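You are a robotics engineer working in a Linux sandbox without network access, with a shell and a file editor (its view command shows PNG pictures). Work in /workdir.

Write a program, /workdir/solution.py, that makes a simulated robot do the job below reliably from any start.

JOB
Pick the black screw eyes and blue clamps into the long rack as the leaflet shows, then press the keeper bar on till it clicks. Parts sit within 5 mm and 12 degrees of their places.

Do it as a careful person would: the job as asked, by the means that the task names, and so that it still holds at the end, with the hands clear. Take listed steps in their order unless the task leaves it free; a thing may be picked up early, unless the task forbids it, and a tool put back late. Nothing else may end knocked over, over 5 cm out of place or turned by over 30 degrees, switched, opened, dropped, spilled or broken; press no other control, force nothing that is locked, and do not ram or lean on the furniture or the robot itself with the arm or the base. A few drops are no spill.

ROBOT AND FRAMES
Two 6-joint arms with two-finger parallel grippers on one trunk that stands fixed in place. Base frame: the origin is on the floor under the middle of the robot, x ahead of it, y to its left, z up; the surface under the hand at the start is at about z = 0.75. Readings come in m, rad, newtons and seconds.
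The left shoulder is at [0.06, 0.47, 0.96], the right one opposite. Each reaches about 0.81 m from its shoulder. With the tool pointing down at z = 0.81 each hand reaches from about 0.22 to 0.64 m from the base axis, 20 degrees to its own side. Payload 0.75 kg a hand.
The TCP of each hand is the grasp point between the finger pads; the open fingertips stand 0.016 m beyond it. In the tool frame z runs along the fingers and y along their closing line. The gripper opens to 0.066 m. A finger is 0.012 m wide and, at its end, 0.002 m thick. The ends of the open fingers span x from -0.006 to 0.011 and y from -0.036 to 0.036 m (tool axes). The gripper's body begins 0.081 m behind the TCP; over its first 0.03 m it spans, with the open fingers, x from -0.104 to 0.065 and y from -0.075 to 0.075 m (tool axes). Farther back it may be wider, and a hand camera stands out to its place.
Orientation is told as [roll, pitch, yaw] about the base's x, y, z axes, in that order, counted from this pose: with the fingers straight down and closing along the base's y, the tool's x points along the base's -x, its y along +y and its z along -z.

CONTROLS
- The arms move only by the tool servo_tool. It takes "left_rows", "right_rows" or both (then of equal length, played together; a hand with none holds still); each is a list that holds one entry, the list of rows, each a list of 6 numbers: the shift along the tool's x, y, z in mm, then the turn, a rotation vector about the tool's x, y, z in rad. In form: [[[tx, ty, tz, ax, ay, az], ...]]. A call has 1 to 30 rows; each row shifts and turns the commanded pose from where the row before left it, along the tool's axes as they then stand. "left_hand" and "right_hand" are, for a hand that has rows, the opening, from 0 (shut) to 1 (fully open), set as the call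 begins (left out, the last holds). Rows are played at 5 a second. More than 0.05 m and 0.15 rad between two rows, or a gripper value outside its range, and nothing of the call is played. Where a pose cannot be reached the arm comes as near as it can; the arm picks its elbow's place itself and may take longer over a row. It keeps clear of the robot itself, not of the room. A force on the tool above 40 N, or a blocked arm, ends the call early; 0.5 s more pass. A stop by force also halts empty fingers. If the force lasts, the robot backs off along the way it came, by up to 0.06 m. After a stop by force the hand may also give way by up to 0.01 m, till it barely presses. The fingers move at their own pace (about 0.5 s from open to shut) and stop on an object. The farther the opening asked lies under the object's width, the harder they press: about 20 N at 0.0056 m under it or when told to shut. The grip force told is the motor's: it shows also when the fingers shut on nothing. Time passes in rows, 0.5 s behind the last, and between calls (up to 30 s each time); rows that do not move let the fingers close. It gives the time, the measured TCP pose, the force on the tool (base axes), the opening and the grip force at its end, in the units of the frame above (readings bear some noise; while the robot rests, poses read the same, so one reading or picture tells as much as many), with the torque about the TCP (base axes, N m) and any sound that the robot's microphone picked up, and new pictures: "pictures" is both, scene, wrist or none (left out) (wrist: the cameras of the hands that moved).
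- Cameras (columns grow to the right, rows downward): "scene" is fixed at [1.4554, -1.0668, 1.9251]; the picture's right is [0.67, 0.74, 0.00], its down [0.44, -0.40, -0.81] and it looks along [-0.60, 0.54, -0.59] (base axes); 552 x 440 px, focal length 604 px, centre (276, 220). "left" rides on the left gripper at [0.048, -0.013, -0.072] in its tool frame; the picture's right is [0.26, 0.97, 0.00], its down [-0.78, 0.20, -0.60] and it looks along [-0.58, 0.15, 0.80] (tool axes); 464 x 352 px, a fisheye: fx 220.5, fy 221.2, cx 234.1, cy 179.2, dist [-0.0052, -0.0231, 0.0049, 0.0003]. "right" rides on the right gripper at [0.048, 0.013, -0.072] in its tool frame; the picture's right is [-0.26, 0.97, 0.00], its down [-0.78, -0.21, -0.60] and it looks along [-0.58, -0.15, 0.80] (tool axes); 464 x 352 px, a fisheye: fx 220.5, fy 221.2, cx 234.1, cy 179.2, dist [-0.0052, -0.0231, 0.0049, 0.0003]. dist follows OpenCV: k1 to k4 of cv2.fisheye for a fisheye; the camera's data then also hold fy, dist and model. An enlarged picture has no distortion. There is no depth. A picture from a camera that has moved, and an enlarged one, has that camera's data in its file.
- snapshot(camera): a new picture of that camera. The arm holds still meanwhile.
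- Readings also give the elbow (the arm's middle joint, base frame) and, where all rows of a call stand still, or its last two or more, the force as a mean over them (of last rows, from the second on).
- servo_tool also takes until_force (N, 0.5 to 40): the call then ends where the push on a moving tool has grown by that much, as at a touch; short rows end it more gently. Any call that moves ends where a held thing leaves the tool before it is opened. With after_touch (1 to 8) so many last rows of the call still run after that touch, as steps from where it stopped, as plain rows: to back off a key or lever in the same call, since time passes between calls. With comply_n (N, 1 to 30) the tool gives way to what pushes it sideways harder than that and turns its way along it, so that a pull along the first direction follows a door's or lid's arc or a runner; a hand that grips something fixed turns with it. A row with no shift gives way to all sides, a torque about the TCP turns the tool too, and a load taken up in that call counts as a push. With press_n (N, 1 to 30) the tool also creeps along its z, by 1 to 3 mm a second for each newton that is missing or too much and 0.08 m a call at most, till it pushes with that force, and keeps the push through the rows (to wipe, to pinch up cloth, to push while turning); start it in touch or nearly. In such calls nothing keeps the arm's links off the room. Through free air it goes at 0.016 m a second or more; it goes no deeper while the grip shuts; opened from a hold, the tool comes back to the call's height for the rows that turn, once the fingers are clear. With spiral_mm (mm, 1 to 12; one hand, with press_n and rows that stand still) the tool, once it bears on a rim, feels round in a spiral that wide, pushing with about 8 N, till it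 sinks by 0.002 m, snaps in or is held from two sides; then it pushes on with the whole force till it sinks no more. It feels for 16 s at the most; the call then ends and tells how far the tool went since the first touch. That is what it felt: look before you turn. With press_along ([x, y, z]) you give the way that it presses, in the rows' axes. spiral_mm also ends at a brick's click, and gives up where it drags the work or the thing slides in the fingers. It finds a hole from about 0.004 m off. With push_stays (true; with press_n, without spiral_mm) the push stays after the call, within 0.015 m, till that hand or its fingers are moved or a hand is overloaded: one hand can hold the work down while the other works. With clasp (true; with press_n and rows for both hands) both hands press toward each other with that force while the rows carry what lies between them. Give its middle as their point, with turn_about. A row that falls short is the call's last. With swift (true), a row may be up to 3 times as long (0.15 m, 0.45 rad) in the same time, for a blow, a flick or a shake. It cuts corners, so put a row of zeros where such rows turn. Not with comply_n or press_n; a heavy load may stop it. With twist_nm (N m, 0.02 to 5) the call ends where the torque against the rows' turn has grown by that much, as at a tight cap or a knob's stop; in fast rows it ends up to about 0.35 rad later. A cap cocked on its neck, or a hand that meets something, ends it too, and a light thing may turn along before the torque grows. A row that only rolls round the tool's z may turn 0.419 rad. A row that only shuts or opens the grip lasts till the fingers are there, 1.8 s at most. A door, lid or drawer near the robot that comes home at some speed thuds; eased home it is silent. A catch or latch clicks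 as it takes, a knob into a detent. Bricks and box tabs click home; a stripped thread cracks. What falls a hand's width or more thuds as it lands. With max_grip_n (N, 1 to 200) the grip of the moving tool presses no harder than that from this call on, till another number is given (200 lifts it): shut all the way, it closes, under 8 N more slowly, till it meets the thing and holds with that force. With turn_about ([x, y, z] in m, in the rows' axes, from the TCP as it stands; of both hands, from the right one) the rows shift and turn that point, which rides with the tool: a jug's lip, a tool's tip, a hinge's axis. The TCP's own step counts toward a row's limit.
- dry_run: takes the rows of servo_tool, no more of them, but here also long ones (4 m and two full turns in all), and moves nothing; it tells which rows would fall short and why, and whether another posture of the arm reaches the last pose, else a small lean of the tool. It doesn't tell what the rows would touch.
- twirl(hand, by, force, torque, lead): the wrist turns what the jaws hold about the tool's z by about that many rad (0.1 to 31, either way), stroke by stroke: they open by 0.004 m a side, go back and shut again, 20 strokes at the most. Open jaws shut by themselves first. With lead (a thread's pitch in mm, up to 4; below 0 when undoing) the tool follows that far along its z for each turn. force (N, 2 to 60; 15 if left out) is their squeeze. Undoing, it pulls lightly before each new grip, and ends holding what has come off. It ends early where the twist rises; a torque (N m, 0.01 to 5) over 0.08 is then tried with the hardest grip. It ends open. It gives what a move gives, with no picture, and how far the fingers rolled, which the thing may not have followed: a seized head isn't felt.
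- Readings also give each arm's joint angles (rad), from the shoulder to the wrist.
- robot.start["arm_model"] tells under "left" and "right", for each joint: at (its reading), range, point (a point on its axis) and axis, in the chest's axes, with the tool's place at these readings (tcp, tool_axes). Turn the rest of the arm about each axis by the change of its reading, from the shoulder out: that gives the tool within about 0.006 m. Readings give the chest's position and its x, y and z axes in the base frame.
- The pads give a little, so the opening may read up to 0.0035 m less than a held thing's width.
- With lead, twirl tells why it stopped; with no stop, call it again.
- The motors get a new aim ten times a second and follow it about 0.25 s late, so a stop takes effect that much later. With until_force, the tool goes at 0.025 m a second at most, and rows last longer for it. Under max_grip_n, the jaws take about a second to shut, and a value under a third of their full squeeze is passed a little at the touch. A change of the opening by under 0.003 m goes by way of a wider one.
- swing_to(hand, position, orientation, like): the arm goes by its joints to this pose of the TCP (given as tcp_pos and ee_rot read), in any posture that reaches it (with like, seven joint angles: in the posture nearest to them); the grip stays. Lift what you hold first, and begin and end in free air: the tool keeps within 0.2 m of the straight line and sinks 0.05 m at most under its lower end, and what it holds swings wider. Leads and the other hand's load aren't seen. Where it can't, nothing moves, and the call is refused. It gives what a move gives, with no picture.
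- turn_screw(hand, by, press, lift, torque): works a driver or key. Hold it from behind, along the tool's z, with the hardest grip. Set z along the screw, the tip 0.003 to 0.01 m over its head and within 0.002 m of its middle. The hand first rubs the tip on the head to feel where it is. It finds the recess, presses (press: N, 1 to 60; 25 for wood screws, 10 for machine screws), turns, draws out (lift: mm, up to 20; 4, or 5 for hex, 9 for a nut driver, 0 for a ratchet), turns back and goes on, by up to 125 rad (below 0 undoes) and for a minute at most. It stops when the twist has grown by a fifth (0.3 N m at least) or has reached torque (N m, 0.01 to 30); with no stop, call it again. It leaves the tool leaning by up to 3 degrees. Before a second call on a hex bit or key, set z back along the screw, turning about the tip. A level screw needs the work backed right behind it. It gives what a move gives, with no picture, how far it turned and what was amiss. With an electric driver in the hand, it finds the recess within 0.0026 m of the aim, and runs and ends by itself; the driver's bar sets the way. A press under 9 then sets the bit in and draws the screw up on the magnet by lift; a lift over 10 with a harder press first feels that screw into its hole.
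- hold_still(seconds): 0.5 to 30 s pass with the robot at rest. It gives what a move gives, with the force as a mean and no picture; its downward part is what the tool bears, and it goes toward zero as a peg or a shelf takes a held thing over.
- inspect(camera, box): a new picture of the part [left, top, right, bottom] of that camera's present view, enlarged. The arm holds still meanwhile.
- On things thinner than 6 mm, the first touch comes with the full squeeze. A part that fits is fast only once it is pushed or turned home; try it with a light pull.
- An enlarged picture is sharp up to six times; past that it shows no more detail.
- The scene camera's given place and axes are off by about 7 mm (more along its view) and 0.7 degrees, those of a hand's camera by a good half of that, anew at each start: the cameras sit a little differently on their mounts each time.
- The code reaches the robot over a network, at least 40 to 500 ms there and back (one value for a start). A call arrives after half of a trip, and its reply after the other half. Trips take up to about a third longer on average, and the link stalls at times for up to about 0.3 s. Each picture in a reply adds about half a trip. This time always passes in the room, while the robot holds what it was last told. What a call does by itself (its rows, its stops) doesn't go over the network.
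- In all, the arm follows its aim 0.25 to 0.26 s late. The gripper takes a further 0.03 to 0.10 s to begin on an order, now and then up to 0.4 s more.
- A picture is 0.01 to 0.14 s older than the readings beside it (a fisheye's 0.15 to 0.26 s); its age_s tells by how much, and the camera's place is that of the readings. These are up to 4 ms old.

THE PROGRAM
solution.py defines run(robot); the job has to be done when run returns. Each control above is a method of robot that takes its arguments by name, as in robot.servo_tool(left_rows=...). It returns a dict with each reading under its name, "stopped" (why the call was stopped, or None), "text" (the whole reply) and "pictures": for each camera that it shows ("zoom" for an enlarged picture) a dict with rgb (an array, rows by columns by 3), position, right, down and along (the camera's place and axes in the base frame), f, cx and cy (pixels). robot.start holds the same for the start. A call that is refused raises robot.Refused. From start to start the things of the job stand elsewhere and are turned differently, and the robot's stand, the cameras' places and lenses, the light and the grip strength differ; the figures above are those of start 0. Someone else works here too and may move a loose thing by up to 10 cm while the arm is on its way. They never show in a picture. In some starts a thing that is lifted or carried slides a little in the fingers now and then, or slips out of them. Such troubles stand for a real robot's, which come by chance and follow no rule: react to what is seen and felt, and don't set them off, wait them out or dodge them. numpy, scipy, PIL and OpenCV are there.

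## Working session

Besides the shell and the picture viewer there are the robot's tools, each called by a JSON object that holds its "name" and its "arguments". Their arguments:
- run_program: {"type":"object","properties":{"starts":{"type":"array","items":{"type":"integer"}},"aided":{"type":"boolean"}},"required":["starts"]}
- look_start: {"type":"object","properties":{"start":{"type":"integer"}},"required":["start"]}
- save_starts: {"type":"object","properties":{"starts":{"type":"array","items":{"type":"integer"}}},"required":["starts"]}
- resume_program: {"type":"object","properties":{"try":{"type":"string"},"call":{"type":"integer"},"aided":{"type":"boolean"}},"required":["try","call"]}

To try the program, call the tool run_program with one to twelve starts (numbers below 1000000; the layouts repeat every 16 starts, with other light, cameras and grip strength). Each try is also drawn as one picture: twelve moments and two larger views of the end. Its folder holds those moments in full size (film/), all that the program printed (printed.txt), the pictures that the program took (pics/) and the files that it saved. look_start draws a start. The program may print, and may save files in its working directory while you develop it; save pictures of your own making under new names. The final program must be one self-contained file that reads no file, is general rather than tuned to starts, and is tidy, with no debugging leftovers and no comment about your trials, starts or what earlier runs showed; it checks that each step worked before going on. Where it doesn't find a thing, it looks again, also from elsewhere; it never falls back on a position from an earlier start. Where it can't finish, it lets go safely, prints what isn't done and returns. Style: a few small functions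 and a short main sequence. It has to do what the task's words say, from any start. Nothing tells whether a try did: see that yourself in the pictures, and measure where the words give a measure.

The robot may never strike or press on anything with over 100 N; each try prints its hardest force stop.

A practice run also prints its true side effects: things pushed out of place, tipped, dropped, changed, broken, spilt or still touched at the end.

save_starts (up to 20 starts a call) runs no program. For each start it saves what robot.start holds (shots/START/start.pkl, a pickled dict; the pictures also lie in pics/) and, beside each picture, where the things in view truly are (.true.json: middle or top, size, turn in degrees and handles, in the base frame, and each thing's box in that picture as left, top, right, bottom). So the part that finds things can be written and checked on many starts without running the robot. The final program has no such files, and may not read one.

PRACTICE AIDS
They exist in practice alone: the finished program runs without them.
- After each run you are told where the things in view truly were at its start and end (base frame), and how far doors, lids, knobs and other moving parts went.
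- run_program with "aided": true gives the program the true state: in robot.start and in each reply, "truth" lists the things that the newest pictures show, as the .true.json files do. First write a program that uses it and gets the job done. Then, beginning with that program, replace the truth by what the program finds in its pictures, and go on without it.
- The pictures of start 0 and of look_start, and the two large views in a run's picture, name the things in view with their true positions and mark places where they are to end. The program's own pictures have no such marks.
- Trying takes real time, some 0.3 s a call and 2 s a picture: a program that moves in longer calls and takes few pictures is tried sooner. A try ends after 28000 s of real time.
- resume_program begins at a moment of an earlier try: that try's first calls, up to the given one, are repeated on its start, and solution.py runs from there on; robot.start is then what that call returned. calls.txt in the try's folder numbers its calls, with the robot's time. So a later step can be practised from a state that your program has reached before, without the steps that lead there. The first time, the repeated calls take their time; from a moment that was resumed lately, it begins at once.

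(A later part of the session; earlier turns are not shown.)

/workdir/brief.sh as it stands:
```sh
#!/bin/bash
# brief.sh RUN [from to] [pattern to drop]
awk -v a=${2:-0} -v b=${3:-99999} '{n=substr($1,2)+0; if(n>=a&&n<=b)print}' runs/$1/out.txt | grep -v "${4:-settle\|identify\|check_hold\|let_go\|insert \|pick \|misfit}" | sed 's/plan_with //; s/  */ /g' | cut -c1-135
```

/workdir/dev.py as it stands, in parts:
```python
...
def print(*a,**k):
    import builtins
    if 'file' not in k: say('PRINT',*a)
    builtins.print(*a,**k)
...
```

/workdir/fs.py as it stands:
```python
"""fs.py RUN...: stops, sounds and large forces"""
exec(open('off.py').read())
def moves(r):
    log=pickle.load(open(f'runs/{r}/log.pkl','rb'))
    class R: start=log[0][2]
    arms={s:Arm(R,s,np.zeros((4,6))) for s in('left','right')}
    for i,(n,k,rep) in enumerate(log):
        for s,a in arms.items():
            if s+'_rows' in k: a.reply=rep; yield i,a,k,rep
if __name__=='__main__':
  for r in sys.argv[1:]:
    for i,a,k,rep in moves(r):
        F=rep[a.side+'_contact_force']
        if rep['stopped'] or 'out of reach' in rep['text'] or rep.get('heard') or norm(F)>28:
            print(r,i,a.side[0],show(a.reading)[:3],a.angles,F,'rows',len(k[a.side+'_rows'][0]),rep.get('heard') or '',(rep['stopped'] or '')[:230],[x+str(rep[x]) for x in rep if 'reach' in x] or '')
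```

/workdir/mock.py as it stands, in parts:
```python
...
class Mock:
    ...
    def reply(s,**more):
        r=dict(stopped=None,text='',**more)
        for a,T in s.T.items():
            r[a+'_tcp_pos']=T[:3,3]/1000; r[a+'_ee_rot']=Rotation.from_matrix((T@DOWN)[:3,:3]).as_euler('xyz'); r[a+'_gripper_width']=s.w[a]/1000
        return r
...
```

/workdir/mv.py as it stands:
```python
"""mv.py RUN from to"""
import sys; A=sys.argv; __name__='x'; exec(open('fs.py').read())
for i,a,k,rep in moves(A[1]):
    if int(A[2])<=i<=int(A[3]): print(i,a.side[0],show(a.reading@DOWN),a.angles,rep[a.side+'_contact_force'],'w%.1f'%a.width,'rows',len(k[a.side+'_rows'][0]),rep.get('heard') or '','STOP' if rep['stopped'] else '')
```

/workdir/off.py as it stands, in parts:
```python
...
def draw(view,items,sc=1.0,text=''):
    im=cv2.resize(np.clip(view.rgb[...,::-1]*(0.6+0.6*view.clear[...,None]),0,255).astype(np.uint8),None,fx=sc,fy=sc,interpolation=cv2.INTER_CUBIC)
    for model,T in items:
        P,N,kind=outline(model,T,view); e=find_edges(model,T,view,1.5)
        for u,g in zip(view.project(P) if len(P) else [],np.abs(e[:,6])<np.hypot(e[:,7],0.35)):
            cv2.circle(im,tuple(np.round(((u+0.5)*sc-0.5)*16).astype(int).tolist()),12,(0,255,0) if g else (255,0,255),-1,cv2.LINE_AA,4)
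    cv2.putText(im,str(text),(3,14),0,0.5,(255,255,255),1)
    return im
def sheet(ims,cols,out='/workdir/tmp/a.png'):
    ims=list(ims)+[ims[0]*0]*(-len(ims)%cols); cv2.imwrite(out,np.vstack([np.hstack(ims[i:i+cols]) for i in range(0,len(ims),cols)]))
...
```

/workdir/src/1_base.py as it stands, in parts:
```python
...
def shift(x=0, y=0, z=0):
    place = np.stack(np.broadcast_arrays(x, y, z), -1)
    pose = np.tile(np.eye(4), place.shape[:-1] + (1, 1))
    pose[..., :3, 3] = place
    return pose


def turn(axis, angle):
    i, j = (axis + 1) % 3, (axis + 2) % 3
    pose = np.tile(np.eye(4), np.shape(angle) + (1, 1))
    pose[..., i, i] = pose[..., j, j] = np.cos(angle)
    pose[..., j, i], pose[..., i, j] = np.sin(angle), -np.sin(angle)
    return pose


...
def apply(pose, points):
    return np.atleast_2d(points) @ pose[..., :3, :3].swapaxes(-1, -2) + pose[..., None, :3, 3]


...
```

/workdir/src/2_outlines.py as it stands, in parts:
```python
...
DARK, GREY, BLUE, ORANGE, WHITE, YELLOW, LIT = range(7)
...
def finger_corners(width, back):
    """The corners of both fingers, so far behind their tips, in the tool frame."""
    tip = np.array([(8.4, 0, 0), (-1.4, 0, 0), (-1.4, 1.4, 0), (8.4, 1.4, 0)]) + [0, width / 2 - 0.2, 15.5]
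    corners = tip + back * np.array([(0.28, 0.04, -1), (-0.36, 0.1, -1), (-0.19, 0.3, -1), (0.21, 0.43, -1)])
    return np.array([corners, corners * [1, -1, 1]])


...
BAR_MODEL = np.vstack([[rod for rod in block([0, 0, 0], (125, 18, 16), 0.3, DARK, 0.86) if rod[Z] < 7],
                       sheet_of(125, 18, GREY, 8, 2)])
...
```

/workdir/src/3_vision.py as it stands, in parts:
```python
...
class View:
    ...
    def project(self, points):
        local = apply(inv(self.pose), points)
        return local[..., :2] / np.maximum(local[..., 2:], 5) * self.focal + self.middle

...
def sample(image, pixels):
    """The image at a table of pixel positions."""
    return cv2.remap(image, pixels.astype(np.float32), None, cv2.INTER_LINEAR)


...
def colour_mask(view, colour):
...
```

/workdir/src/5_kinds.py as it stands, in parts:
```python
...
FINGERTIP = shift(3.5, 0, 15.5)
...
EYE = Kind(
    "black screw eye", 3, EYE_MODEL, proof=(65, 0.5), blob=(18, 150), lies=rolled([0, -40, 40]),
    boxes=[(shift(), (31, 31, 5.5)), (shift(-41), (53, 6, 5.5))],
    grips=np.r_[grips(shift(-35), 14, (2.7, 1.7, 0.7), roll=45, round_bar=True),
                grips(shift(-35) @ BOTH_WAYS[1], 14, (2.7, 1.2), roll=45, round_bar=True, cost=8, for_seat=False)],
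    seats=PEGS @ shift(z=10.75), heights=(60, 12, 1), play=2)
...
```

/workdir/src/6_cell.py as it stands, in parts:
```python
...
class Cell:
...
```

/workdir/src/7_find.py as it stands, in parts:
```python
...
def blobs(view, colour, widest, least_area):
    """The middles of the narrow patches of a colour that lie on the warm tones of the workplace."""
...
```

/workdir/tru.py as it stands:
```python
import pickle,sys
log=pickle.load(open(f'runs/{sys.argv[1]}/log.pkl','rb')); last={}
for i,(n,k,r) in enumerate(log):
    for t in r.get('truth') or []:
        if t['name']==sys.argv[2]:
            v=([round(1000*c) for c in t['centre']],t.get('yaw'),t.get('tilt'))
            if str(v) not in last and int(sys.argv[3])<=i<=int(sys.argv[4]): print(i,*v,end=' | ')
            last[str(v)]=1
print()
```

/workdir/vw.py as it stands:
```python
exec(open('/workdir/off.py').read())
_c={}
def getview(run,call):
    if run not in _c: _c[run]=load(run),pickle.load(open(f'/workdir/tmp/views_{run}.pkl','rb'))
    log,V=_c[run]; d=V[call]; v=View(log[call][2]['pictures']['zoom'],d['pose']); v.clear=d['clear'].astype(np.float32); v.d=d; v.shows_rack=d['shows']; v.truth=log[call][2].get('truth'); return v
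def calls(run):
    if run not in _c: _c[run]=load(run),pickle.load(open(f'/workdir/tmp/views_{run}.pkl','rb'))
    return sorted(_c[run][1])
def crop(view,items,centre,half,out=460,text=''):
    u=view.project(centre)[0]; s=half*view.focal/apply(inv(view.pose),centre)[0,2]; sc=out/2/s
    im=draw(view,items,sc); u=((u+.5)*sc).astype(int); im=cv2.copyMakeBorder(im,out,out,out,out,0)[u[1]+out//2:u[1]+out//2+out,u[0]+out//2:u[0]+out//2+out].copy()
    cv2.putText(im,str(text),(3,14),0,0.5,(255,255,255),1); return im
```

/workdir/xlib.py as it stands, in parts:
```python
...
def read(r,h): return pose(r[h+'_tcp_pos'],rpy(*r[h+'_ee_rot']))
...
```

View /workdir/tmp/a.png

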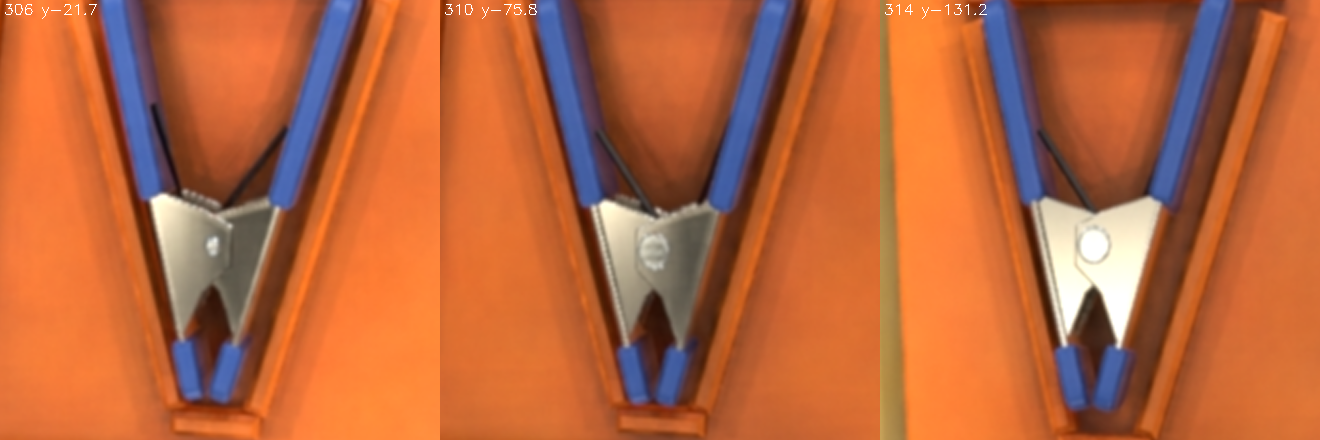

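```bash
cd /workdir && grep "identify" runs/021_start46/out.txt | grep "\[ *4[0-4][0-9.]* *2[4-9]\|\[ *4[0-4][0-9.]* *3[01]" | cut -c1-140 | head; echo; grep "identify bar\|Setback" runs/021_start39/out.txt | sed 's/  */ /g' | cut -c1-130 | head -20; echo; ./brief.sh 021_start47 0 999 "identify\|let_go\|learn" | grep -B9 "PRINT Setback" | grep -v "transfer FAILED\|PRINT"
```

```text
[46] identify bar [ 521.1 -129.3 764. ] NO <519.8 -130.9 757.1|87.7 -0.0 -0.0> plain n86/86 s0.45/0.45 
[59] identify bar [522.9 -98.6 764. ] NO <520.0 -129.8 757.7|87.8 -0.0 0.0> plain n107/104 s0.54/0.53 
[65] identify bar [ 520.8 -131.6 764. ] NO <519.4 -130.9 757.8|87.8 0.0 -0.0> plain n103/104 s0.52/0.52 
[73] identify bar [ 522. -129.4 764. ] NO <520.0 -130.6 757.8|-92.1 -0.0 0.0> plain n112/111 s0.56/0.56 
[79] identify bar [466.6 17.3 816.6] NO <473.6 7.1 824.6|99.7 -1.6 9.7> FREE n7/9 s0.04/0.05 
[80] identify bar [466.6 17.3 816.6] NO <455.2 -5.4 814.0|130.6 -0.0 0.0> plain n5/4 s0.04/0.03 
[337] PRINT Setback: no loose keeper bar is in sight.
[346] identify bar [ 520.4 -126.9 764. ] NO <518.6 -128.5 756.6|87.6 -0.0 0.0> plain n99/100 s0.50/0.50 
[354] identify bar [ 521.6 -112.6 764. ] NO <519.6 -129.9 757.2|-92.3 0.0 0.0> plain n102/104 s0.51/0.53 
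[359] identify bar [ 520.7 -131. 764. ] NO <518.4 -131.3 758.8|-92.3 -0.0 0.0> plain n112/114 s0.56/0.57 
[362] identify bar [ 520. -130.7 764. ] NO <518.6 -131.2 757.5|-92.3 -0.0 -0.0> plain n104/105 s0.53/0.53 
[400] PRINT Setback: no loose keeper bar is in sight.
[409] identify bar [ 520. -127.2 764. ] NO <518.3 -130.7 757.5|-92.4 -0.0 -0.0> plain n96/94 s0.48/0.47 
[426] identify bar [ 520.3 -129.7 764. ] NO <518.1 -131.3 758.2|-92.4 -0.0 -0.0> plain n111/114 s0.56/0.57 
[461] PRINT Setback: no loose keeper bar is in sight.
[497] identify bar [ 517.7 -126.9 764. ] NO <516.6 -129.4 757.2|88.0 -0.0 0.0> plain n91/90 s0.47/0.47 
[510] identify bar [ 517.6 -131.9 764. ] NO <516.8 -129.9 757.7|87.8 -0.0 0.0> plain n104/106 s0.52/0.53 
[513] identify bar [ 517.5 -131.5 764. ] NO <517.2 -130.0 758.1|87.9 0.0 -0.0> plain n106/107 s0.54/0.54 
[547] PRINT Setback: no loose keeper bar is in sight.
[584] identify bar [ 519.6 -125.2 764. ] NO <518.5 -128.7 757.6|-92.2 -0.0 0.0> plain n88/86 s0.46/0.43 

[72] plan 11.7 L grip<-35.0 0.0 -0.0|6.4 19.0 19.1> to<251.1 -25.4 763.9|150.0 0.0 0.0> 
[72] plan 6.7 R grip<-35.0 1.2 -2.4|0.0 0.0 27.0> to<412.6 115.5 777.8|-0.8 0.0 0.0> 
[72] pick R eye<232.6 -53.4 764.6|67.8 0.0 0.0>
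[74] settle True x1 z797 [0.9 0.6 0. ] 
[76] settle True x1 z789 [-0.5 -0.9 -1. ] 
[78] settle False x2 z776 [ 2.9 -1.3 4.1] 
[80] check_hold FAILED the black screw eye is not in the fingers
[80] pick FAILED the black screw eye is not in the fingers
--
[146] examine R seated=False <-169.2 -125.7 -9.5|87.3 -4.2 -25.1> 
[146] plan 16.1 L grip<-35.0 1.3 -1.3|7.1 7.1 45.4> to<251.3 -70.4 772.1|-150.0 0.0 -40.0> 
[146] plan 15.6 R grip<-35.0 1.9 -1.9|0.0 0.0 45.0> to<251.3 -70.4 772.1|-150.0 0.0 -40.0> 
[146] pick R eye<216.0 -48.4 757.5|86.4 -4.2 -25.1>
[148] settle True x1 z789 [0.9 1.1 1.1] 
[151] settle True x2 z780 [0.6 0.5 0.1] 
[153] settle False x2 z766 [ 8.5 3.3 13.3] 
[153] pick FAILED the fingers do not get past a black screw eye
--
[338] settle True x1 z806 [-1. 1.7 -0.7] 
[341] settle True x2 z798 [-0.6 0.2 -0.1] 
[342] settle True x1 z784 [0.4 1.2 1. ] 
[345] check_hold w2.4 grip<-16.7 -13.6 1.8|15.5 20.0 -0.0> plain n24/24 s0.51/0.64 rack False n0 s0.00 
[345] plan 1.2 R grip<-17.4 -12.9 2.0|18.5 19.7 10.6> to<367.9 -54.0 773.0|-0.9 0.0 0.0> 
[345] insert R <-17.5 -129.9 6.0|0.0 0.0 0.0>
[348] check_hold w2.4 grip<-17.0 -13.4 1.7|15.4 20.0 -0.0> plain n47/44 s0.94/0.96 rack False n97 s0.48 
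[348] insert FAILED the blue clamp and its seat are not both in sight
```

```bash
cd /workdir && python fs.py 021_start47 | cut -c1-200 | head; python mv.py 021_start47 76 80 | cut -c1-220;  python mv.py 021_start47 151 155 | cut -c1-220; python tru.py 021_start47 "black screw eye" 74 156 | cut -c1-400; cat > an43.py <<'EOF'
exec(open('vw.py').read())
ims=[]
r='021_start46'
for c in calls(r):
    if 42<c<75:
        v=getview(r,c); u=v.project([414,281,764])[0]
        if v.focal<520 and (u>20).all() and (u<444).all() and len(ims)<3:
            ims.append(crop(v,[],np.array([414,281,764]),70,330,c)); print(c,v.focal,[b.round() for b in blobs(v,DARK,*EYE.blob)]); m=colour_mask(v,DARK); x,y=u.astype(int); print(v.rgb[y-20:y+20,x-20:x+20].reshape(-1,3)[np.argsort(v.rgb[y-20:y+20,x-20:x+20,0].ravel())[[10,50,100,150,800]]].round().tolist())
v=getview('021_start39',46); ims.append(crop(v,[(BAR_MODEL,shift(519.8,-130.9,757.1)@turn(Z,np.radians(87.7)))],np.array([520,-131,757]),75,330,46))
print(sample(v.rgb,v.project(np.array([(x,-131,765) for x in range(500,540,3)]))[None])[0].round().astype(int).tolist())
for c in (75,80,149,348): ims.append(draw(getview('021_start47',c),[],330/464,c))
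sheet(ims,4)
EOF
python an43.py
```

```text
021_start47 153 r [226.  -79.7 778.9] [1.02 0.79 1.55 0.42 0.92 2.29] [-0.5, -10.3, 29.7] rows 3   
021_start47 474 l [413.6 174.4 828.7] [-0.56  0.66  1.59 -0.49  0.76  1.31] [1.0, -0.9, 7.0] rows 8 snap  
76 r [ 230.2  -90.6  787.4 -108.4    1.7  -26.4] [0.94 0.78 1.57 0.54 0.99 2.48] [1.0, 0.4, 3.9] w13.7 rows 3  
77 r [ 227.2  -88.6  779.2 -108.4    1.9  -26.2] [0.95 0.8  1.57 0.55 0.96 2.47] [4.7, -1.7, 14.0] w12.9 rows 4  
78 r [ 227.2  -88.6  779.1 -108.4    2.1  -26.2] [0.95 0.8  1.58 0.56 0.96 2.46] [4.4, -4.2, 17.4] w12.8 rows 2  
79 r [ 222.7  -85.7  772.9 -108.2    2.4  -26.4] [0.96 0.81 1.58 0.57 0.94 2.45] [2.1, -0.2, 4.5] w0.0 rows 4  
80 r [ 221.3  -84.4  824.  -108.6    2.5  -26.4] [0.96 0.69 1.57 0.53 1.04 2.54] [-0.3, -1.8, -5.9] w0.0 rows 13  
151 r [223.3 -83.3 779.8 -88.9   5.5 -18.7] [1.02 0.79 1.54 0.4  0.95 2.3 ] [-3.1, -5.2, -0.4] w14.2 rows 3  
152 r [225.6 -79.7 779.1 -89.2   6.6 -18. ] [1.02 0.79 1.55 0.41 0.93 2.29] [2.7, -3.8, 23.9] w13.0 rows 6  
153 r [226.  -79.7 778.9 -89.7   6.8 -18.2] [1.02 0.79 1.55 0.42 0.92 2.29] [-0.5, -10.3, 29.7] w12.2 rows 3  
154 l [ 245.3  619.3 1125.2   -9.6    0.5    1.5] [ 0.66 -0.19  1.54  0.02  1.77  0.83] [-2.5, -0.6, -2.2] w44.8 rows 2  
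155 r [217.9 -77.8 850.3 -89.    6.  -18.5] [1.04 0.65 1.51 0.37 1.1  2.38] [-1.1, -0.9, -5.5] w14.1 rows 19  
79 [217, -70, 757] -94.0 29 | 80 [217, -71, 757] -94.0 28 | 124 [290, 303, 764] -168.0 0 | 125 [290, 304, 823] -168.0 1 | 127 [388, 119, 871] 179.0 1 | 129 [389, 119, 848] 179.0 0 | 131 [390, 118, 837] 179.0 0 | 132 [391, 118, 789] 179.0 0 | 133 [391, 118, 779] 179.0 0 | 135 [390, 119, 778] 179.0 0 | 136 [391, 118, 778] 179.0 0 | 153 [217, -70, 757] -94.0 28 | 
44 252.4 [array([458., -31., 764.])]
[[32.0, 30.0, 23.0], [33.0, 30.0, 24.0], [33.0, 30.0, 26.0], [38.0, 35.0, 29.0], [62.0, 54.0, 44.0]]
47 237.3 [array([265.,  92., 764.]), array([ 269., -176.,  764.]), array([303., -23., 764.]), array([331., 297., 764.]), array([456., -81., 764.])]
[[42.0, 34.0, 21.0], [48.0, 41.0, 33.0], [54.0, 52.0, 48.0], [59.0, 54.0, 46.0], [159.0, 120.0, 57.0]]
52 264.4 [array([331., 296., 764.]), array([413., 263., 764.])]
[[40.0, 35.0, 29.0], [47.0, 45.0, 39.0], [52.0, 47.0, 37.0], [57.0, 49.0, 37.0], [157.0, 118.0, 55.0]]
[[48, 21, 3], [28, 10, 1], [37, 13, 3], [43, 17, 5], [59, 51, 44], [59, 51, 46], [59, 51, 45], [45, 38, 34], [32, 27, 21], [32, 26, 20], [15, 7, 1], [43, 26, 6], [61, 38, 10], [71, 43, 13]]Traceback (most recent call last):
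  File "/workdir/an43.py", line 11, in <module>
    for c in (75,80,149,348): ims.append(draw(getview('021_start47',c),[],330/464,c))
                                              ~~~~~~~^^^^^^^^^^^^^^^^^
  File "<string>", line 5, in getview
KeyError: 80
```

View /workdir/tmp/a.png

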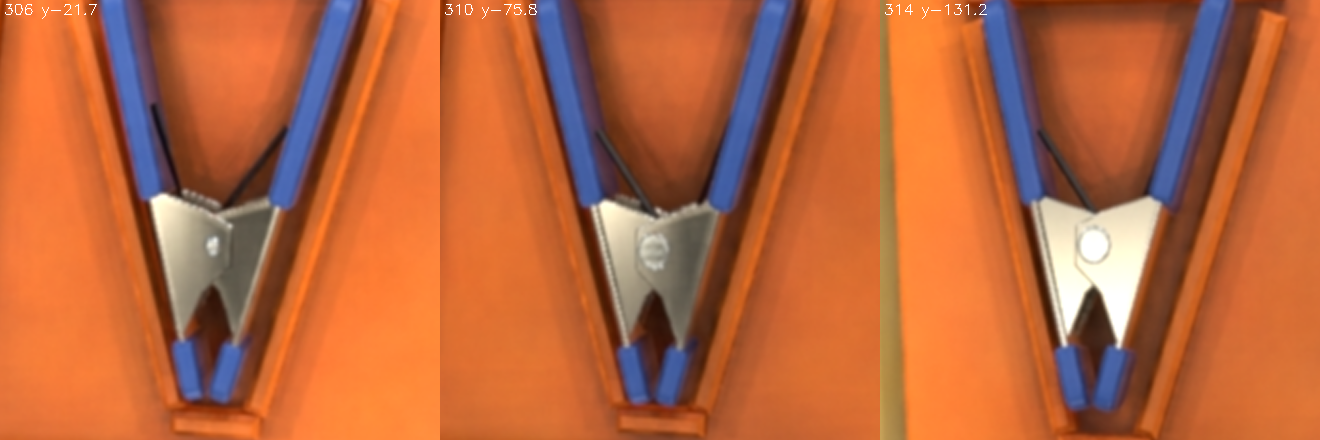

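```bash
cd /workdir && sed -i 's/(75,80,149,348)/(75,149,345,348)/' an43.py && python an43.py >/dev/null; cat > an44.py <<'EOF'
exec(open('vw.py').read())
for r,c0,cs in (('021_start47',75,(76,77,78,79)),('021_start47',149,(151,152,153)),('020_start19',None,(230,231,232,233))):
    calls(r); log,V=_c[r]; d=V[c0 or max(k for k in V if k<cs[0])]
    class R: start=log[0][2]
    cell=Cell(R); cell.state[:]=d['state']; arm=cell.arms[d['side']=='right']
    for c in cs:
        arm.reply=log[c][2]; T=arm.tool; E=apply(inv(T),np.array([(180,y,826) for y in np.arange(-300,300,.5)]))
        print(r,c,'w%.1f'%arm.width,np.round(arm.reply[arm.side+'_contact_force']),(T@FINGERTIP)[:3,3].round(1),'edge at tool x=-20,0,20:',*[E[abs(E[:,0]-x).argmin()].round(1)[1:] for x in (-20,0,20)])
print(finger_corners(13,70)[0])
EOF
python an44.py
```

```text
021_start47 76 w13.7 [1. 0. 4.] [223.5 -88.2 774.7] edge at tool x=-20,0,20: [-56.9 -12.8] [-64.   -9.4] [-71.2  -5.9]
021_start47 77 w12.9 [ 5. -2. 14.] [220.6 -86.2 766.5] edge at tool x=-20,0,20: [-57.6 -21.9] [-64.8 -18.3] [-71.9 -14.8]
021_start47 78 w12.8 [ 4. -4. 17.] [220.6 -86.1 766.4] edge at tool x=-20,0,20: [-57.7 -22. ] [-64.8 -18.4] [-71.9 -14.8]
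021_start47 79 w0.0 [ 2. -0.  4.] [216.1 -83.1 760.2] edge at tool x=-20,0,20: [-56.2 -29.6] [-63.2 -25.9] [-70.2 -22.3]
021_start47 151 w14.2 [-3. -5. -0.] [217.  -83.6 766. ] edge at tool x=-20,0,20: [-54.6 -30.3] [-55.  -28.8] [-55.4 -27.3]
021_start47 152 w13.0 [ 3. -4. 24.] [219.5 -79.7 765.3] edge at tool x=-20,0,20: [-56.7 -31.4] [-57.1 -29.5] [-57.5 -27.5]
021_start47 153 w12.2 [ -0. -10.  30.] [219.9 -79.6 765.1] edge at tool x=-20,0,20: [-57.1 -31.4] [-57.6 -29.3] [-58.2 -27.2]
020_start19 230 w22.8 [ 2.  3. 16.] [216.  106.3 768.6] edge at tool x=-20,0,20: [ 63.4 -27.5] [ 57.8 -25.9] [ 52.3 -24.4]
020_start19 231 w22.9 [ 0.  4. 19.] [215.3 104.4 767.8] edge at tool x=-20,0,20: [ 62.6 -28.9] [ 57.1 -27.3] [ 51.7 -25.7]
020_start19 232 w23.0 [ 0.  4. 21.] [214.6 102.8 767.1] edge at tool x=-20,0,20: [ 62.2 -30.1] [ 56.8 -28.4] [ 51.2 -26.7]
020_start19 233 w23.0 [ 0.  1. 24.] [214.4 102.  766.7] edge at tool x=-20,0,20: [ 62.2 -30.6] [ 56.6 -28.9] [ 51.1 -27.2]
[[ 28.    9.1 -54.5]
 [-26.6  13.3 -54.5]
 [-14.7  28.7 -54.5]
 [ 23.1  37.8 -54.5]]
```

View /workdir/tmp/a.png

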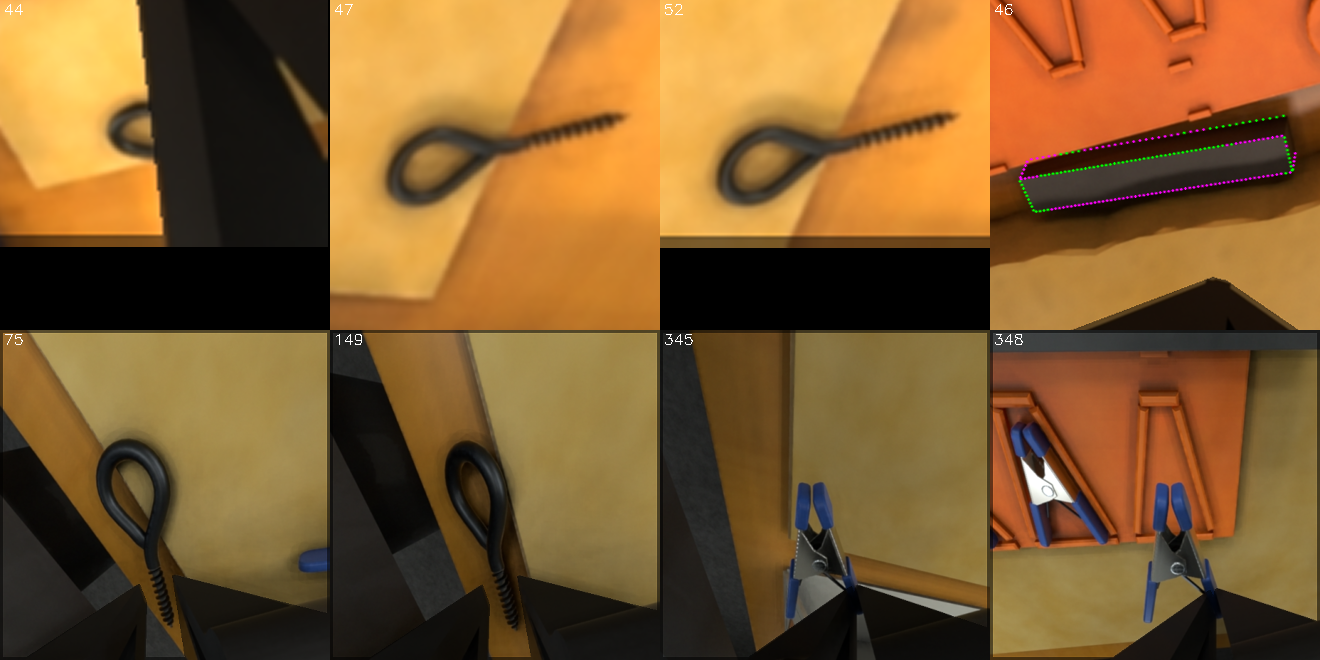

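```bash
cd /workdir && cat src/1_base.py src/2_outlines.py src/3_vision.py
```

```text
"""Fill the peg rack: three black screw eyes, three blue clamps, then the keeper bar.

Lengths are in mm and poses are 4 x 4 matrices in the base frame. Things are located by
fitting their outlines to the hand cameras' pictures. The outlines of the rack and of the
fingers in the same pictures correct the arms' readings.
"""
import itertools
from dataclasses import dataclass, field

import cv2
import numpy as np
from numpy.linalg import inv, norm
from scipy.spatial.transform import Rotation

X, Y, Z = range(3)
TABLE_Z, PAD_Z, RACK_Z, FOAM_Z = 750, 761, 767, 790
TRUNK_X = 180
FULL_OPENING = 66
RANDOM = np.random.default_rng(0)


class Failed(Exception):
    """A step did not have the effect that it should have had."""


# ---------------------------------------------------------------- poses

def shift(x=0, y=0, z=0):
    place = np.stack(np.broadcast_arrays(x, y, z), -1)
    pose = np.tile(np.eye(4), place.shape[:-1] + (1, 1))
    pose[..., :3, 3] = place
    return pose


def turn(axis, angle):
    i, j = (axis + 1) % 3, (axis + 2) % 3
    pose = np.tile(np.eye(4), np.shape(angle) + (1, 1))
    pose[..., i, i] = pose[..., j, j] = np.cos(angle)
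    pose[..., j, i], pose[..., i, j] = np.sin(angle), -np.sin(angle)
    return pose


def twist(step):
    """The pose for a shift and a rotation vector."""
    pose = shift(*step[:3])
    pose[:3, :3] = Rotation.from_rotvec(step[3:]).as_matrix()
    return pose


def untwist(pose):
    return np.concatenate([pose[..., :3, 3], Rotation.from_matrix(pose[..., :3, :3]).as_rotvec()], -1)


def apply(pose, points):
    return np.atleast_2d(points) @ pose[..., :3, :3].swapaxes(-1, -2) + pose[..., None, :3, 3]


def unit(vector):
    return vector / np.maximum(norm(vector, axis=-1, keepdims=True), 1e-9)


def heading(pose):
    return np.arctan2(pose[Y, X], pose[X, X])


def grid(*ranges):
    return np.array(list(itertools.product(*ranges)), float)


DOWN = turn(Y, np.pi)


# ---------------------------------------------------------------- outlines
# A model is a list of short rods, one to a row: middle, direction, the side on which it can
# be an outline, radius, how strictly it keeps to that side, and colour.

DARK, GREY, BLUE, ORANGE, WHITE, YELLOW, LIT = range(7)


def wire(points, radius, colour, side=(0, 0, 0), strict=-1, step=2):
    rows = []
    for a, b in itertools.pairwise(np.array(points, float)):
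        count = max(1, round(norm(b - a) / step))
        rows += [np.r_[a + (b - a) * (i + 0.5) / count, unit(b - a), side, radius, strict, colour]
                 for i in range(count)]
    return np.array(rows)


def block(middle, size, radius, colour, strict=0.707):
    half = np.array(size) / 2 - radius
    sides = [(np.roll([0, a, b], axis), np.eye(3)[axis]) for axis in (X, Y, Z) for a, b in grid((-1, 1), (-1, 1))]
    return np.vstack([wire([middle + half * (side - way), middle + half * (side + way)],
                           radius, colour, unit(side), strict, 3) for side, way in sides])


def rim(points, colour, step=3):
    """The edge of a level face that lies to the left of the line through the points."""
    return np.vstack([wire([a, b], 0, colour, np.cross(unit(b - a), [0, 0, 1]), 0.3, step)
                      for a, b in itertools.pairwise(np.array(points, float))])


def sheet_of(length, width, colour, z=0, step=8):
    corners = np.array([(1, 1, 1), (-1, 1, 1), (-1, -1, 1), (1, -1, 1), (1, 1, 1)]) * [length / 2, width / 2, z]
    return rim(corners, colour, step)


def wall(length):
    return placed(rim([(-length / 2, -1.55, 3.2), (length / 2, -1.55, 3.2)], LIT), turn(Z, [0, np.pi]))


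def arc(radius, z=0, half=180, count=13):
    return apply(turn(Z, np.radians(np.linspace(-half, half, count))), [radius, 0, z])[:, 0]


def placed(model, poses):
    return np.vstack([np.c_[apply(pose, model[:, :3]), model[:, 3:6] @ pose[:3, :3].T,
                            model[:, 6:9] @ pose[:3, :3].T, model[:, 9:]] for pose in poses])


def sleeve(start, end):
    """The blue sleeve of a clamp's lever. Seen steeply, its sides mirror the ground and only its top shows."""
    way, angles = np.sign(end - start), np.radians([90, 60, 30, 0, 0, -30, -60, -90])
    normals = np.c_[way * np.cos(angles), 0 * angles, np.sin(angles)]
    tip = np.repeat([(end - 3 * way, 0, 1.3), (end - 3 * way, 0, -1.3)], 4, 0) + 3 * normals
    rows = [wire(point + grid([0], (-0.75, 0.75), [0]), 1.8, BLUE, normal, 0.965, 0.5)
            for point, normal in zip(tip, normals)]
    for a, b in itertools.pairwise(np.vstack([(start, 0, 4.3), tip, (start, 0, -4.3)])):
        side = np.cross(unit(b - a), [0, way, 0])
        rows.append(wire([a, b], 1.8, BLUE, side, -0.1 if side[Z] > 0.1 else 0.4, 1.5))
    return np.vstack(rows)


def finger_corners(width, back):
    """The corners of both fingers, so far behind their tips, in the tool frame."""
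    tip = np.array([(8.4, 0, 0), (-1.4, 0, 0), (-1.4, 1.4, 0), (8.4, 1.4, 0)]) + [0, width / 2 - 0.2, 15.5]
    corners = tip + back * np.array([(0.28, 0.04, -1), (-0.36, 0.1, -1), (-0.19, 0.3, -1), (0.21, 0.43, -1)])
    return np.array([corners, corners * [1, -1, 1]])


def finger_model(width):
    rows = []
    for tip, root, sign in zip(finger_corners(width, 0), finger_corners(width, 26), (1, -1)):
        for i, side in enumerate([(1, -1, 0.3), (-1, -1, 0.3), (-1, 1, 0.7), (1, 1, 0.7)]):
            rows.append(wire([tip[i], root[i]], 0, DARK, unit(np.multiply(side, [1, sign, 1])), 0.65))
        rows.append(wire(tip[:2], 0, DARK, unit([0, -sign, 1]), 0.7))
        rows.append(wire(tip[2:], 0, DARK, unit([0, sign, 1.4]), 0.7))
    return np.vstack(rows)


PEGS = shift(26, [41, 88, 135], 0)
POCKETS = shift(-16.7, [-21.85, -75.85, -129.85], 0)
LEVERS = shift(y=[8.4, -8.4]) @ turn(Z, [-0.26, 0.26])

PEG_MODEL = np.vstack([wire([(0, 0, 24), (0, 0, 47)], 3.7, WHITE), rim(arc(16.6, 7, count=25), LIT, 5)])
POCKET_MODEL = np.vstack([placed(wall(48), shift(y=[13.9, -13.9]) @ turn(Z, [-0.263, 0.263])),
                          placed(wall(36), [shift(-29.5) @ turn(Z, np.pi / 2)])])
RACK_MODEL = np.vstack([block([0, 0, -3], (100, 330, 6), 2, ORANGE),
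                        placed(PEG_MODEL, PEGS), placed(POCKET_MODEL, POCKETS)])
EYE_MODEL = np.vstack([wire([(-22, -0.6, 0), *arc(12.95, 0, 124, 28), (-22, 0.6, 0)], 2.85, DARK),
                       wire([(-25, 0, 0), (-31, 0, 0)], 2.85, DARK), wire([(-32, 0, 0), (-62, 0, 0)], 2.3, DARK)])
CLAMP_MODEL = placed(np.vstack([sleeve(-3, -24.8), sleeve(17.5, 24.6)]), LEVERS)
BAR_MODEL = np.vstack([[rod for rod in block([0, 0, 0], (125, 18, 16), 0.3, DARK, 0.86) if rod[Z] < 7],
                       sheet_of(125, 18, GREY, 8, 2)])
PAD_MODEL = sheet_of(220, 560, YELLOW)
FOAM_MODEL = rim([(0, 50, 0), (0, -250, 0)], LIT, 8)
PANEL = shift(-96) @ turn(Y, np.radians(-62)) @ shift(148)
LEAFLET_MODEL = np.vstack([sheet_of(193, 420, WHITE), placed(sheet_of(297, 420, WHITE), [PANEL])])


# ---------------------------------------------------------------- pictures

def camera_pose(picture):
    pose = shift(*np.multiply(picture["position"], 1000))
    pose[:3, :3] = Rotation.from_matrix(np.c_[picture["right"], picture["down"], picture["along"]]).as_matrix()
    return pose


class View:
    """An enlarged picture with the pose of its camera and the joint angles of its arm."""

    def __init__(self, picture, pose, angles=None):
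        self.rgb = cv2.GaussianBlur(picture["rgb"].astype(np.float32), (0, 0), 0.7)
        self.focal, self.middle = picture["f"], np.array([picture["cx"], picture["cy"]]) - 0.5
        self.pose, self.angles, self.shows_rack = pose, angles, False
        self.clear = np.pad(np.ones(np.subtract(self.rgb.shape[:2], 8), np.float32), 4)

    def project(self, points):
        local = apply(inv(self.pose), points)
        return local[..., :2] / np.maximum(local[..., 2:], 5) * self.focal + self.middle

    def at_height(self, pixels, z):
        rays = np.insert((pixels - self.middle) / self.focal, 2, 1, -1) @ self.pose[:3, :3].T
        return self.pose[:3, 3] + rays * (z - self.pose[Z, 3]) / np.minimum(rays[..., 2:], -0.01)

    def hide(self, points):
        cv2.fillConvexPoly(self.clear, cv2.convexHull(self.project(points).round().astype(np.int32)), 0)


def sample(image, pixels):
    """The image at a table of pixel positions."""
    return cv2.remap(image, pixels.astype(np.float32), None, cv2.INTER_LINEAR)


def outline(model, pose, view):
    """Points, outward normals and colours of the outline that the view should show."""
    across = np.cross(model[:, 3:6], unit(model[:, :3] - apply(inv(pose), view.pose[:3, 3])))
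    rods, across = np.vstack([model, model]), np.vstack([across, -across])
    normals = unit(across)
    points = apply(pose, rods[:, :3] + normals * rods[:, 9:10])
    keep = ((normals * rods[:, 6:9]).sum(1) >= rods[:, 10]) & (norm(across, axis=1) > 0.25)
    keep &= sample(view.clear, view.project(points)[None])[0] > 0.5
    return points[keep], normals[keep] @ pose[:3, :3].T, rods[keep, 11]


def edge_strength(strips, colours):
    """How strongly each strip of pixels steps from its colour to the warm tones of the workplace."""
    red, green, blue = strips.transpose(2, 0, 1)
    warmth = red - blue
    hue = (green - blue) / np.maximum(warmth, 1)
    (red_in, blue_in, warm_in, hue_in), (red_out, blue_out, warm_out, hue_out) = (
        np.roll([red, blue, warmth, hue], by, 2) for by in (2, -3))
    dull = warm_in < 0.5 * warm_out
    orange = (hue_in < 0.48) & (warm_in > 0.4 * red_in)
    fits = np.choose(colours, [dull & (red_in < 0.85 * red_out),
                               dull,
                               dull & (np.minimum(warm_in, np.roll(warm_in, 1, 1)) < 4),
                               orange & (hue_in < hue_out - 0.07) & (red_in > 0.6 * red_out),
                               dull & (blue_in > blue_out),
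                               (hue_in > hue_out + 0.04) & (warm_in > 0.25 * red_in) & (hue_out > 0.42),
                               (abs(hue_in - hue_out) < 0.2) & (warm_in > 0.3 * red_in)])
    level = np.select([colours == ORANGE, colours == YELLOW, colours == LIT],
                      [2 * red - 3 * green + 0.6 * blue, 250 * hue, red + green], -warmth)
    return np.roll(level, 1, 1) - np.roll(level, -1, 1), fits & (warm_out > np.maximum(0.25 * red_out, 15))


def find_edges(model, pose, view, reach):
    """For each outline point: how it moves with the pose, how far off its edge is (or nan),
    how much a pixel is there, and what it counts for among the points that cover it."""
    points, normals, colours = outline(model, pose, view)
    if not len(points):
        return np.zeros((0, 9))
    pixels, flat = view.project(points), normals @ view.pose[:3, :2]
    scale = apply(inv(view.pose), points)[:, Z] / view.focal * norm(flat, axis=1)
    span = np.clip(reach / scale, 2.5, 40)[:, None]
    steps = np.arange(-int(span.max()) - 4, int(span.max()) + 5)
    strips = sample(view.rgb, pixels[:, None] + unit(flat)[:, None] * steps[:, None])
    slope, fits = edge_strength(strips, colours.astype(int)[:, None])
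    fits &= (abs(steps) <= span) & (slope > 5) & (slope >= np.roll(slope, 1, 1)) & (slope >= np.roll(slope, -1, 1))
    best = np.maximum((fits * slope * np.exp(-1.5 * (steps / span) ** 2)).argmax(1), 1)
    before, peak, after = (slope[np.arange(len(best)), best + i] for i in (-1, 0, 1))
    offset = steps[best] + 0.5 * (before - after) / np.minimum(before - 2 * peak + after, -1e-6)
    own_normals = normals @ pose[:3, :3]
    _, cell, crowd = np.unique((pixels * scale.mean() // 1.2) @ [1, 1e4], return_inverse=True, return_counts=True)
    return np.c_[own_normals, np.cross(apply(inv(pose), points), own_normals),
                 np.where(fits.any(1), offset * scale, np.nan), scale, 1 / crowd[cell]]


@dataclass
class Fit:
    pose: np.ndarray
    covariance: np.ndarray
    matched: float
    share: float

    @property
    def merit(self):
        return self.matched * self.share ** 0.5

    def __gt__(self, other):
        return self.merit > other.merit


def fit(model, guess, views, covariance, reach, rough=0.35, nudge=np.zeros(6)):
    """Moves the model from a guessed pose until its outline lies on the edges in the views."""
    pose, prior = guess @ twist(nudge), inv(covariance)
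    for reach in np.maximum(np.geomspace(reach, 2.5 * rough, 3 + round(np.sqrt(reach))), 3.5 * rough):
        edges = np.vstack([find_edges(model, pose, view, reach) for view in views])
        found = edges[np.isfinite(edges[:, 6])]
        motion, offset, noise = found[:, :6], found[:, 6], np.hypot(found[:, 7], rough)
        step = np.zeros(6)
        for tolerance in reach * np.array([1, 0.5, 0.25, 0.2]):
            weight = 1 / (1 + ((offset - motion @ step) / np.maximum(tolerance, noise / 2)) ** 2) / noise ** 2
            information = motion.T * weight @ motion + prior
            step = inv(information) @ (motion.T * weight @ offset - prior @ untwist(inv(guess) @ pose))
        pose = pose @ twist(step)
    matched = found[abs(offset - motion @ step) < noise, 8].sum()
    return Fit(pose, inv(information), matched, matched / max(edges[:, 8].sum(), 1))


def best_fit(model, guesses, *details):
    return max(fit(model, guess, *details) for guess in guesses)


def plainer(plain, free):
    """The fit with less freedom, unless the other one is clearly better."""
    return free if free.matched > 1.13 * plain.matched and free.share > 1.13 * plain.share else plain


def spread(mm, rad):
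    """The covariance of a pose that is uncertain by so much along and about its own axes."""
    return np.diag(np.r_[np.broadcast_to(mm, 3), np.broadcast_to(rad, 3)] ** 2.0)


def colour_mask(view, colour):
    red, green, blue = view.rgb.transpose(2, 0, 1)
    masks = {DARK: (red - blue < np.maximum(0.3 * red, 18)) & (blue < red + 25) & (red < 115),
             BLUE: blue > np.maximum(1.3 * red, red + 14),
             ORANGE: (red - blue > 0.4 * red + 10) & (green - blue < 0.47 * (red - blue)),
             LIT: red - blue > np.maximum(0.3 * red, 18)}
    return masks[colour] * view.clear


def likely_poses(model, poses, view, count):
    """The poses at which the model best covers its colour in the view, each slid to where it does."""
    mask = cv2.GaussianBlur(colour_mask(view, model[0, 11]), (0, 0), view.focal / norm((poses[0] - view.pose)[:3, 3]))
    slides = grid(range(-27, 28, 3), range(-27, 28, 3), [0])
    moves = view.project(poses[0, :3, 3] + slides) - view.project(poses[0, :3, 3])
    scores = np.zeros((len(poses), len(slides)))
    for score, pose in zip(scores, poses):
        points, normals, _ = outline(model, pose, view)
        if len(points):
            inner, outer = (sample(mask, view.project(points + by * normals) + moves[:, None]) for by in (-1.6, 2.4))
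            score += (inner - outer - 0.2).sum(1)
    return [shift(*slides[scores[i].argmax()]) @ poses[i] for i in np.argsort(-scores.max(1))[:count]]
```

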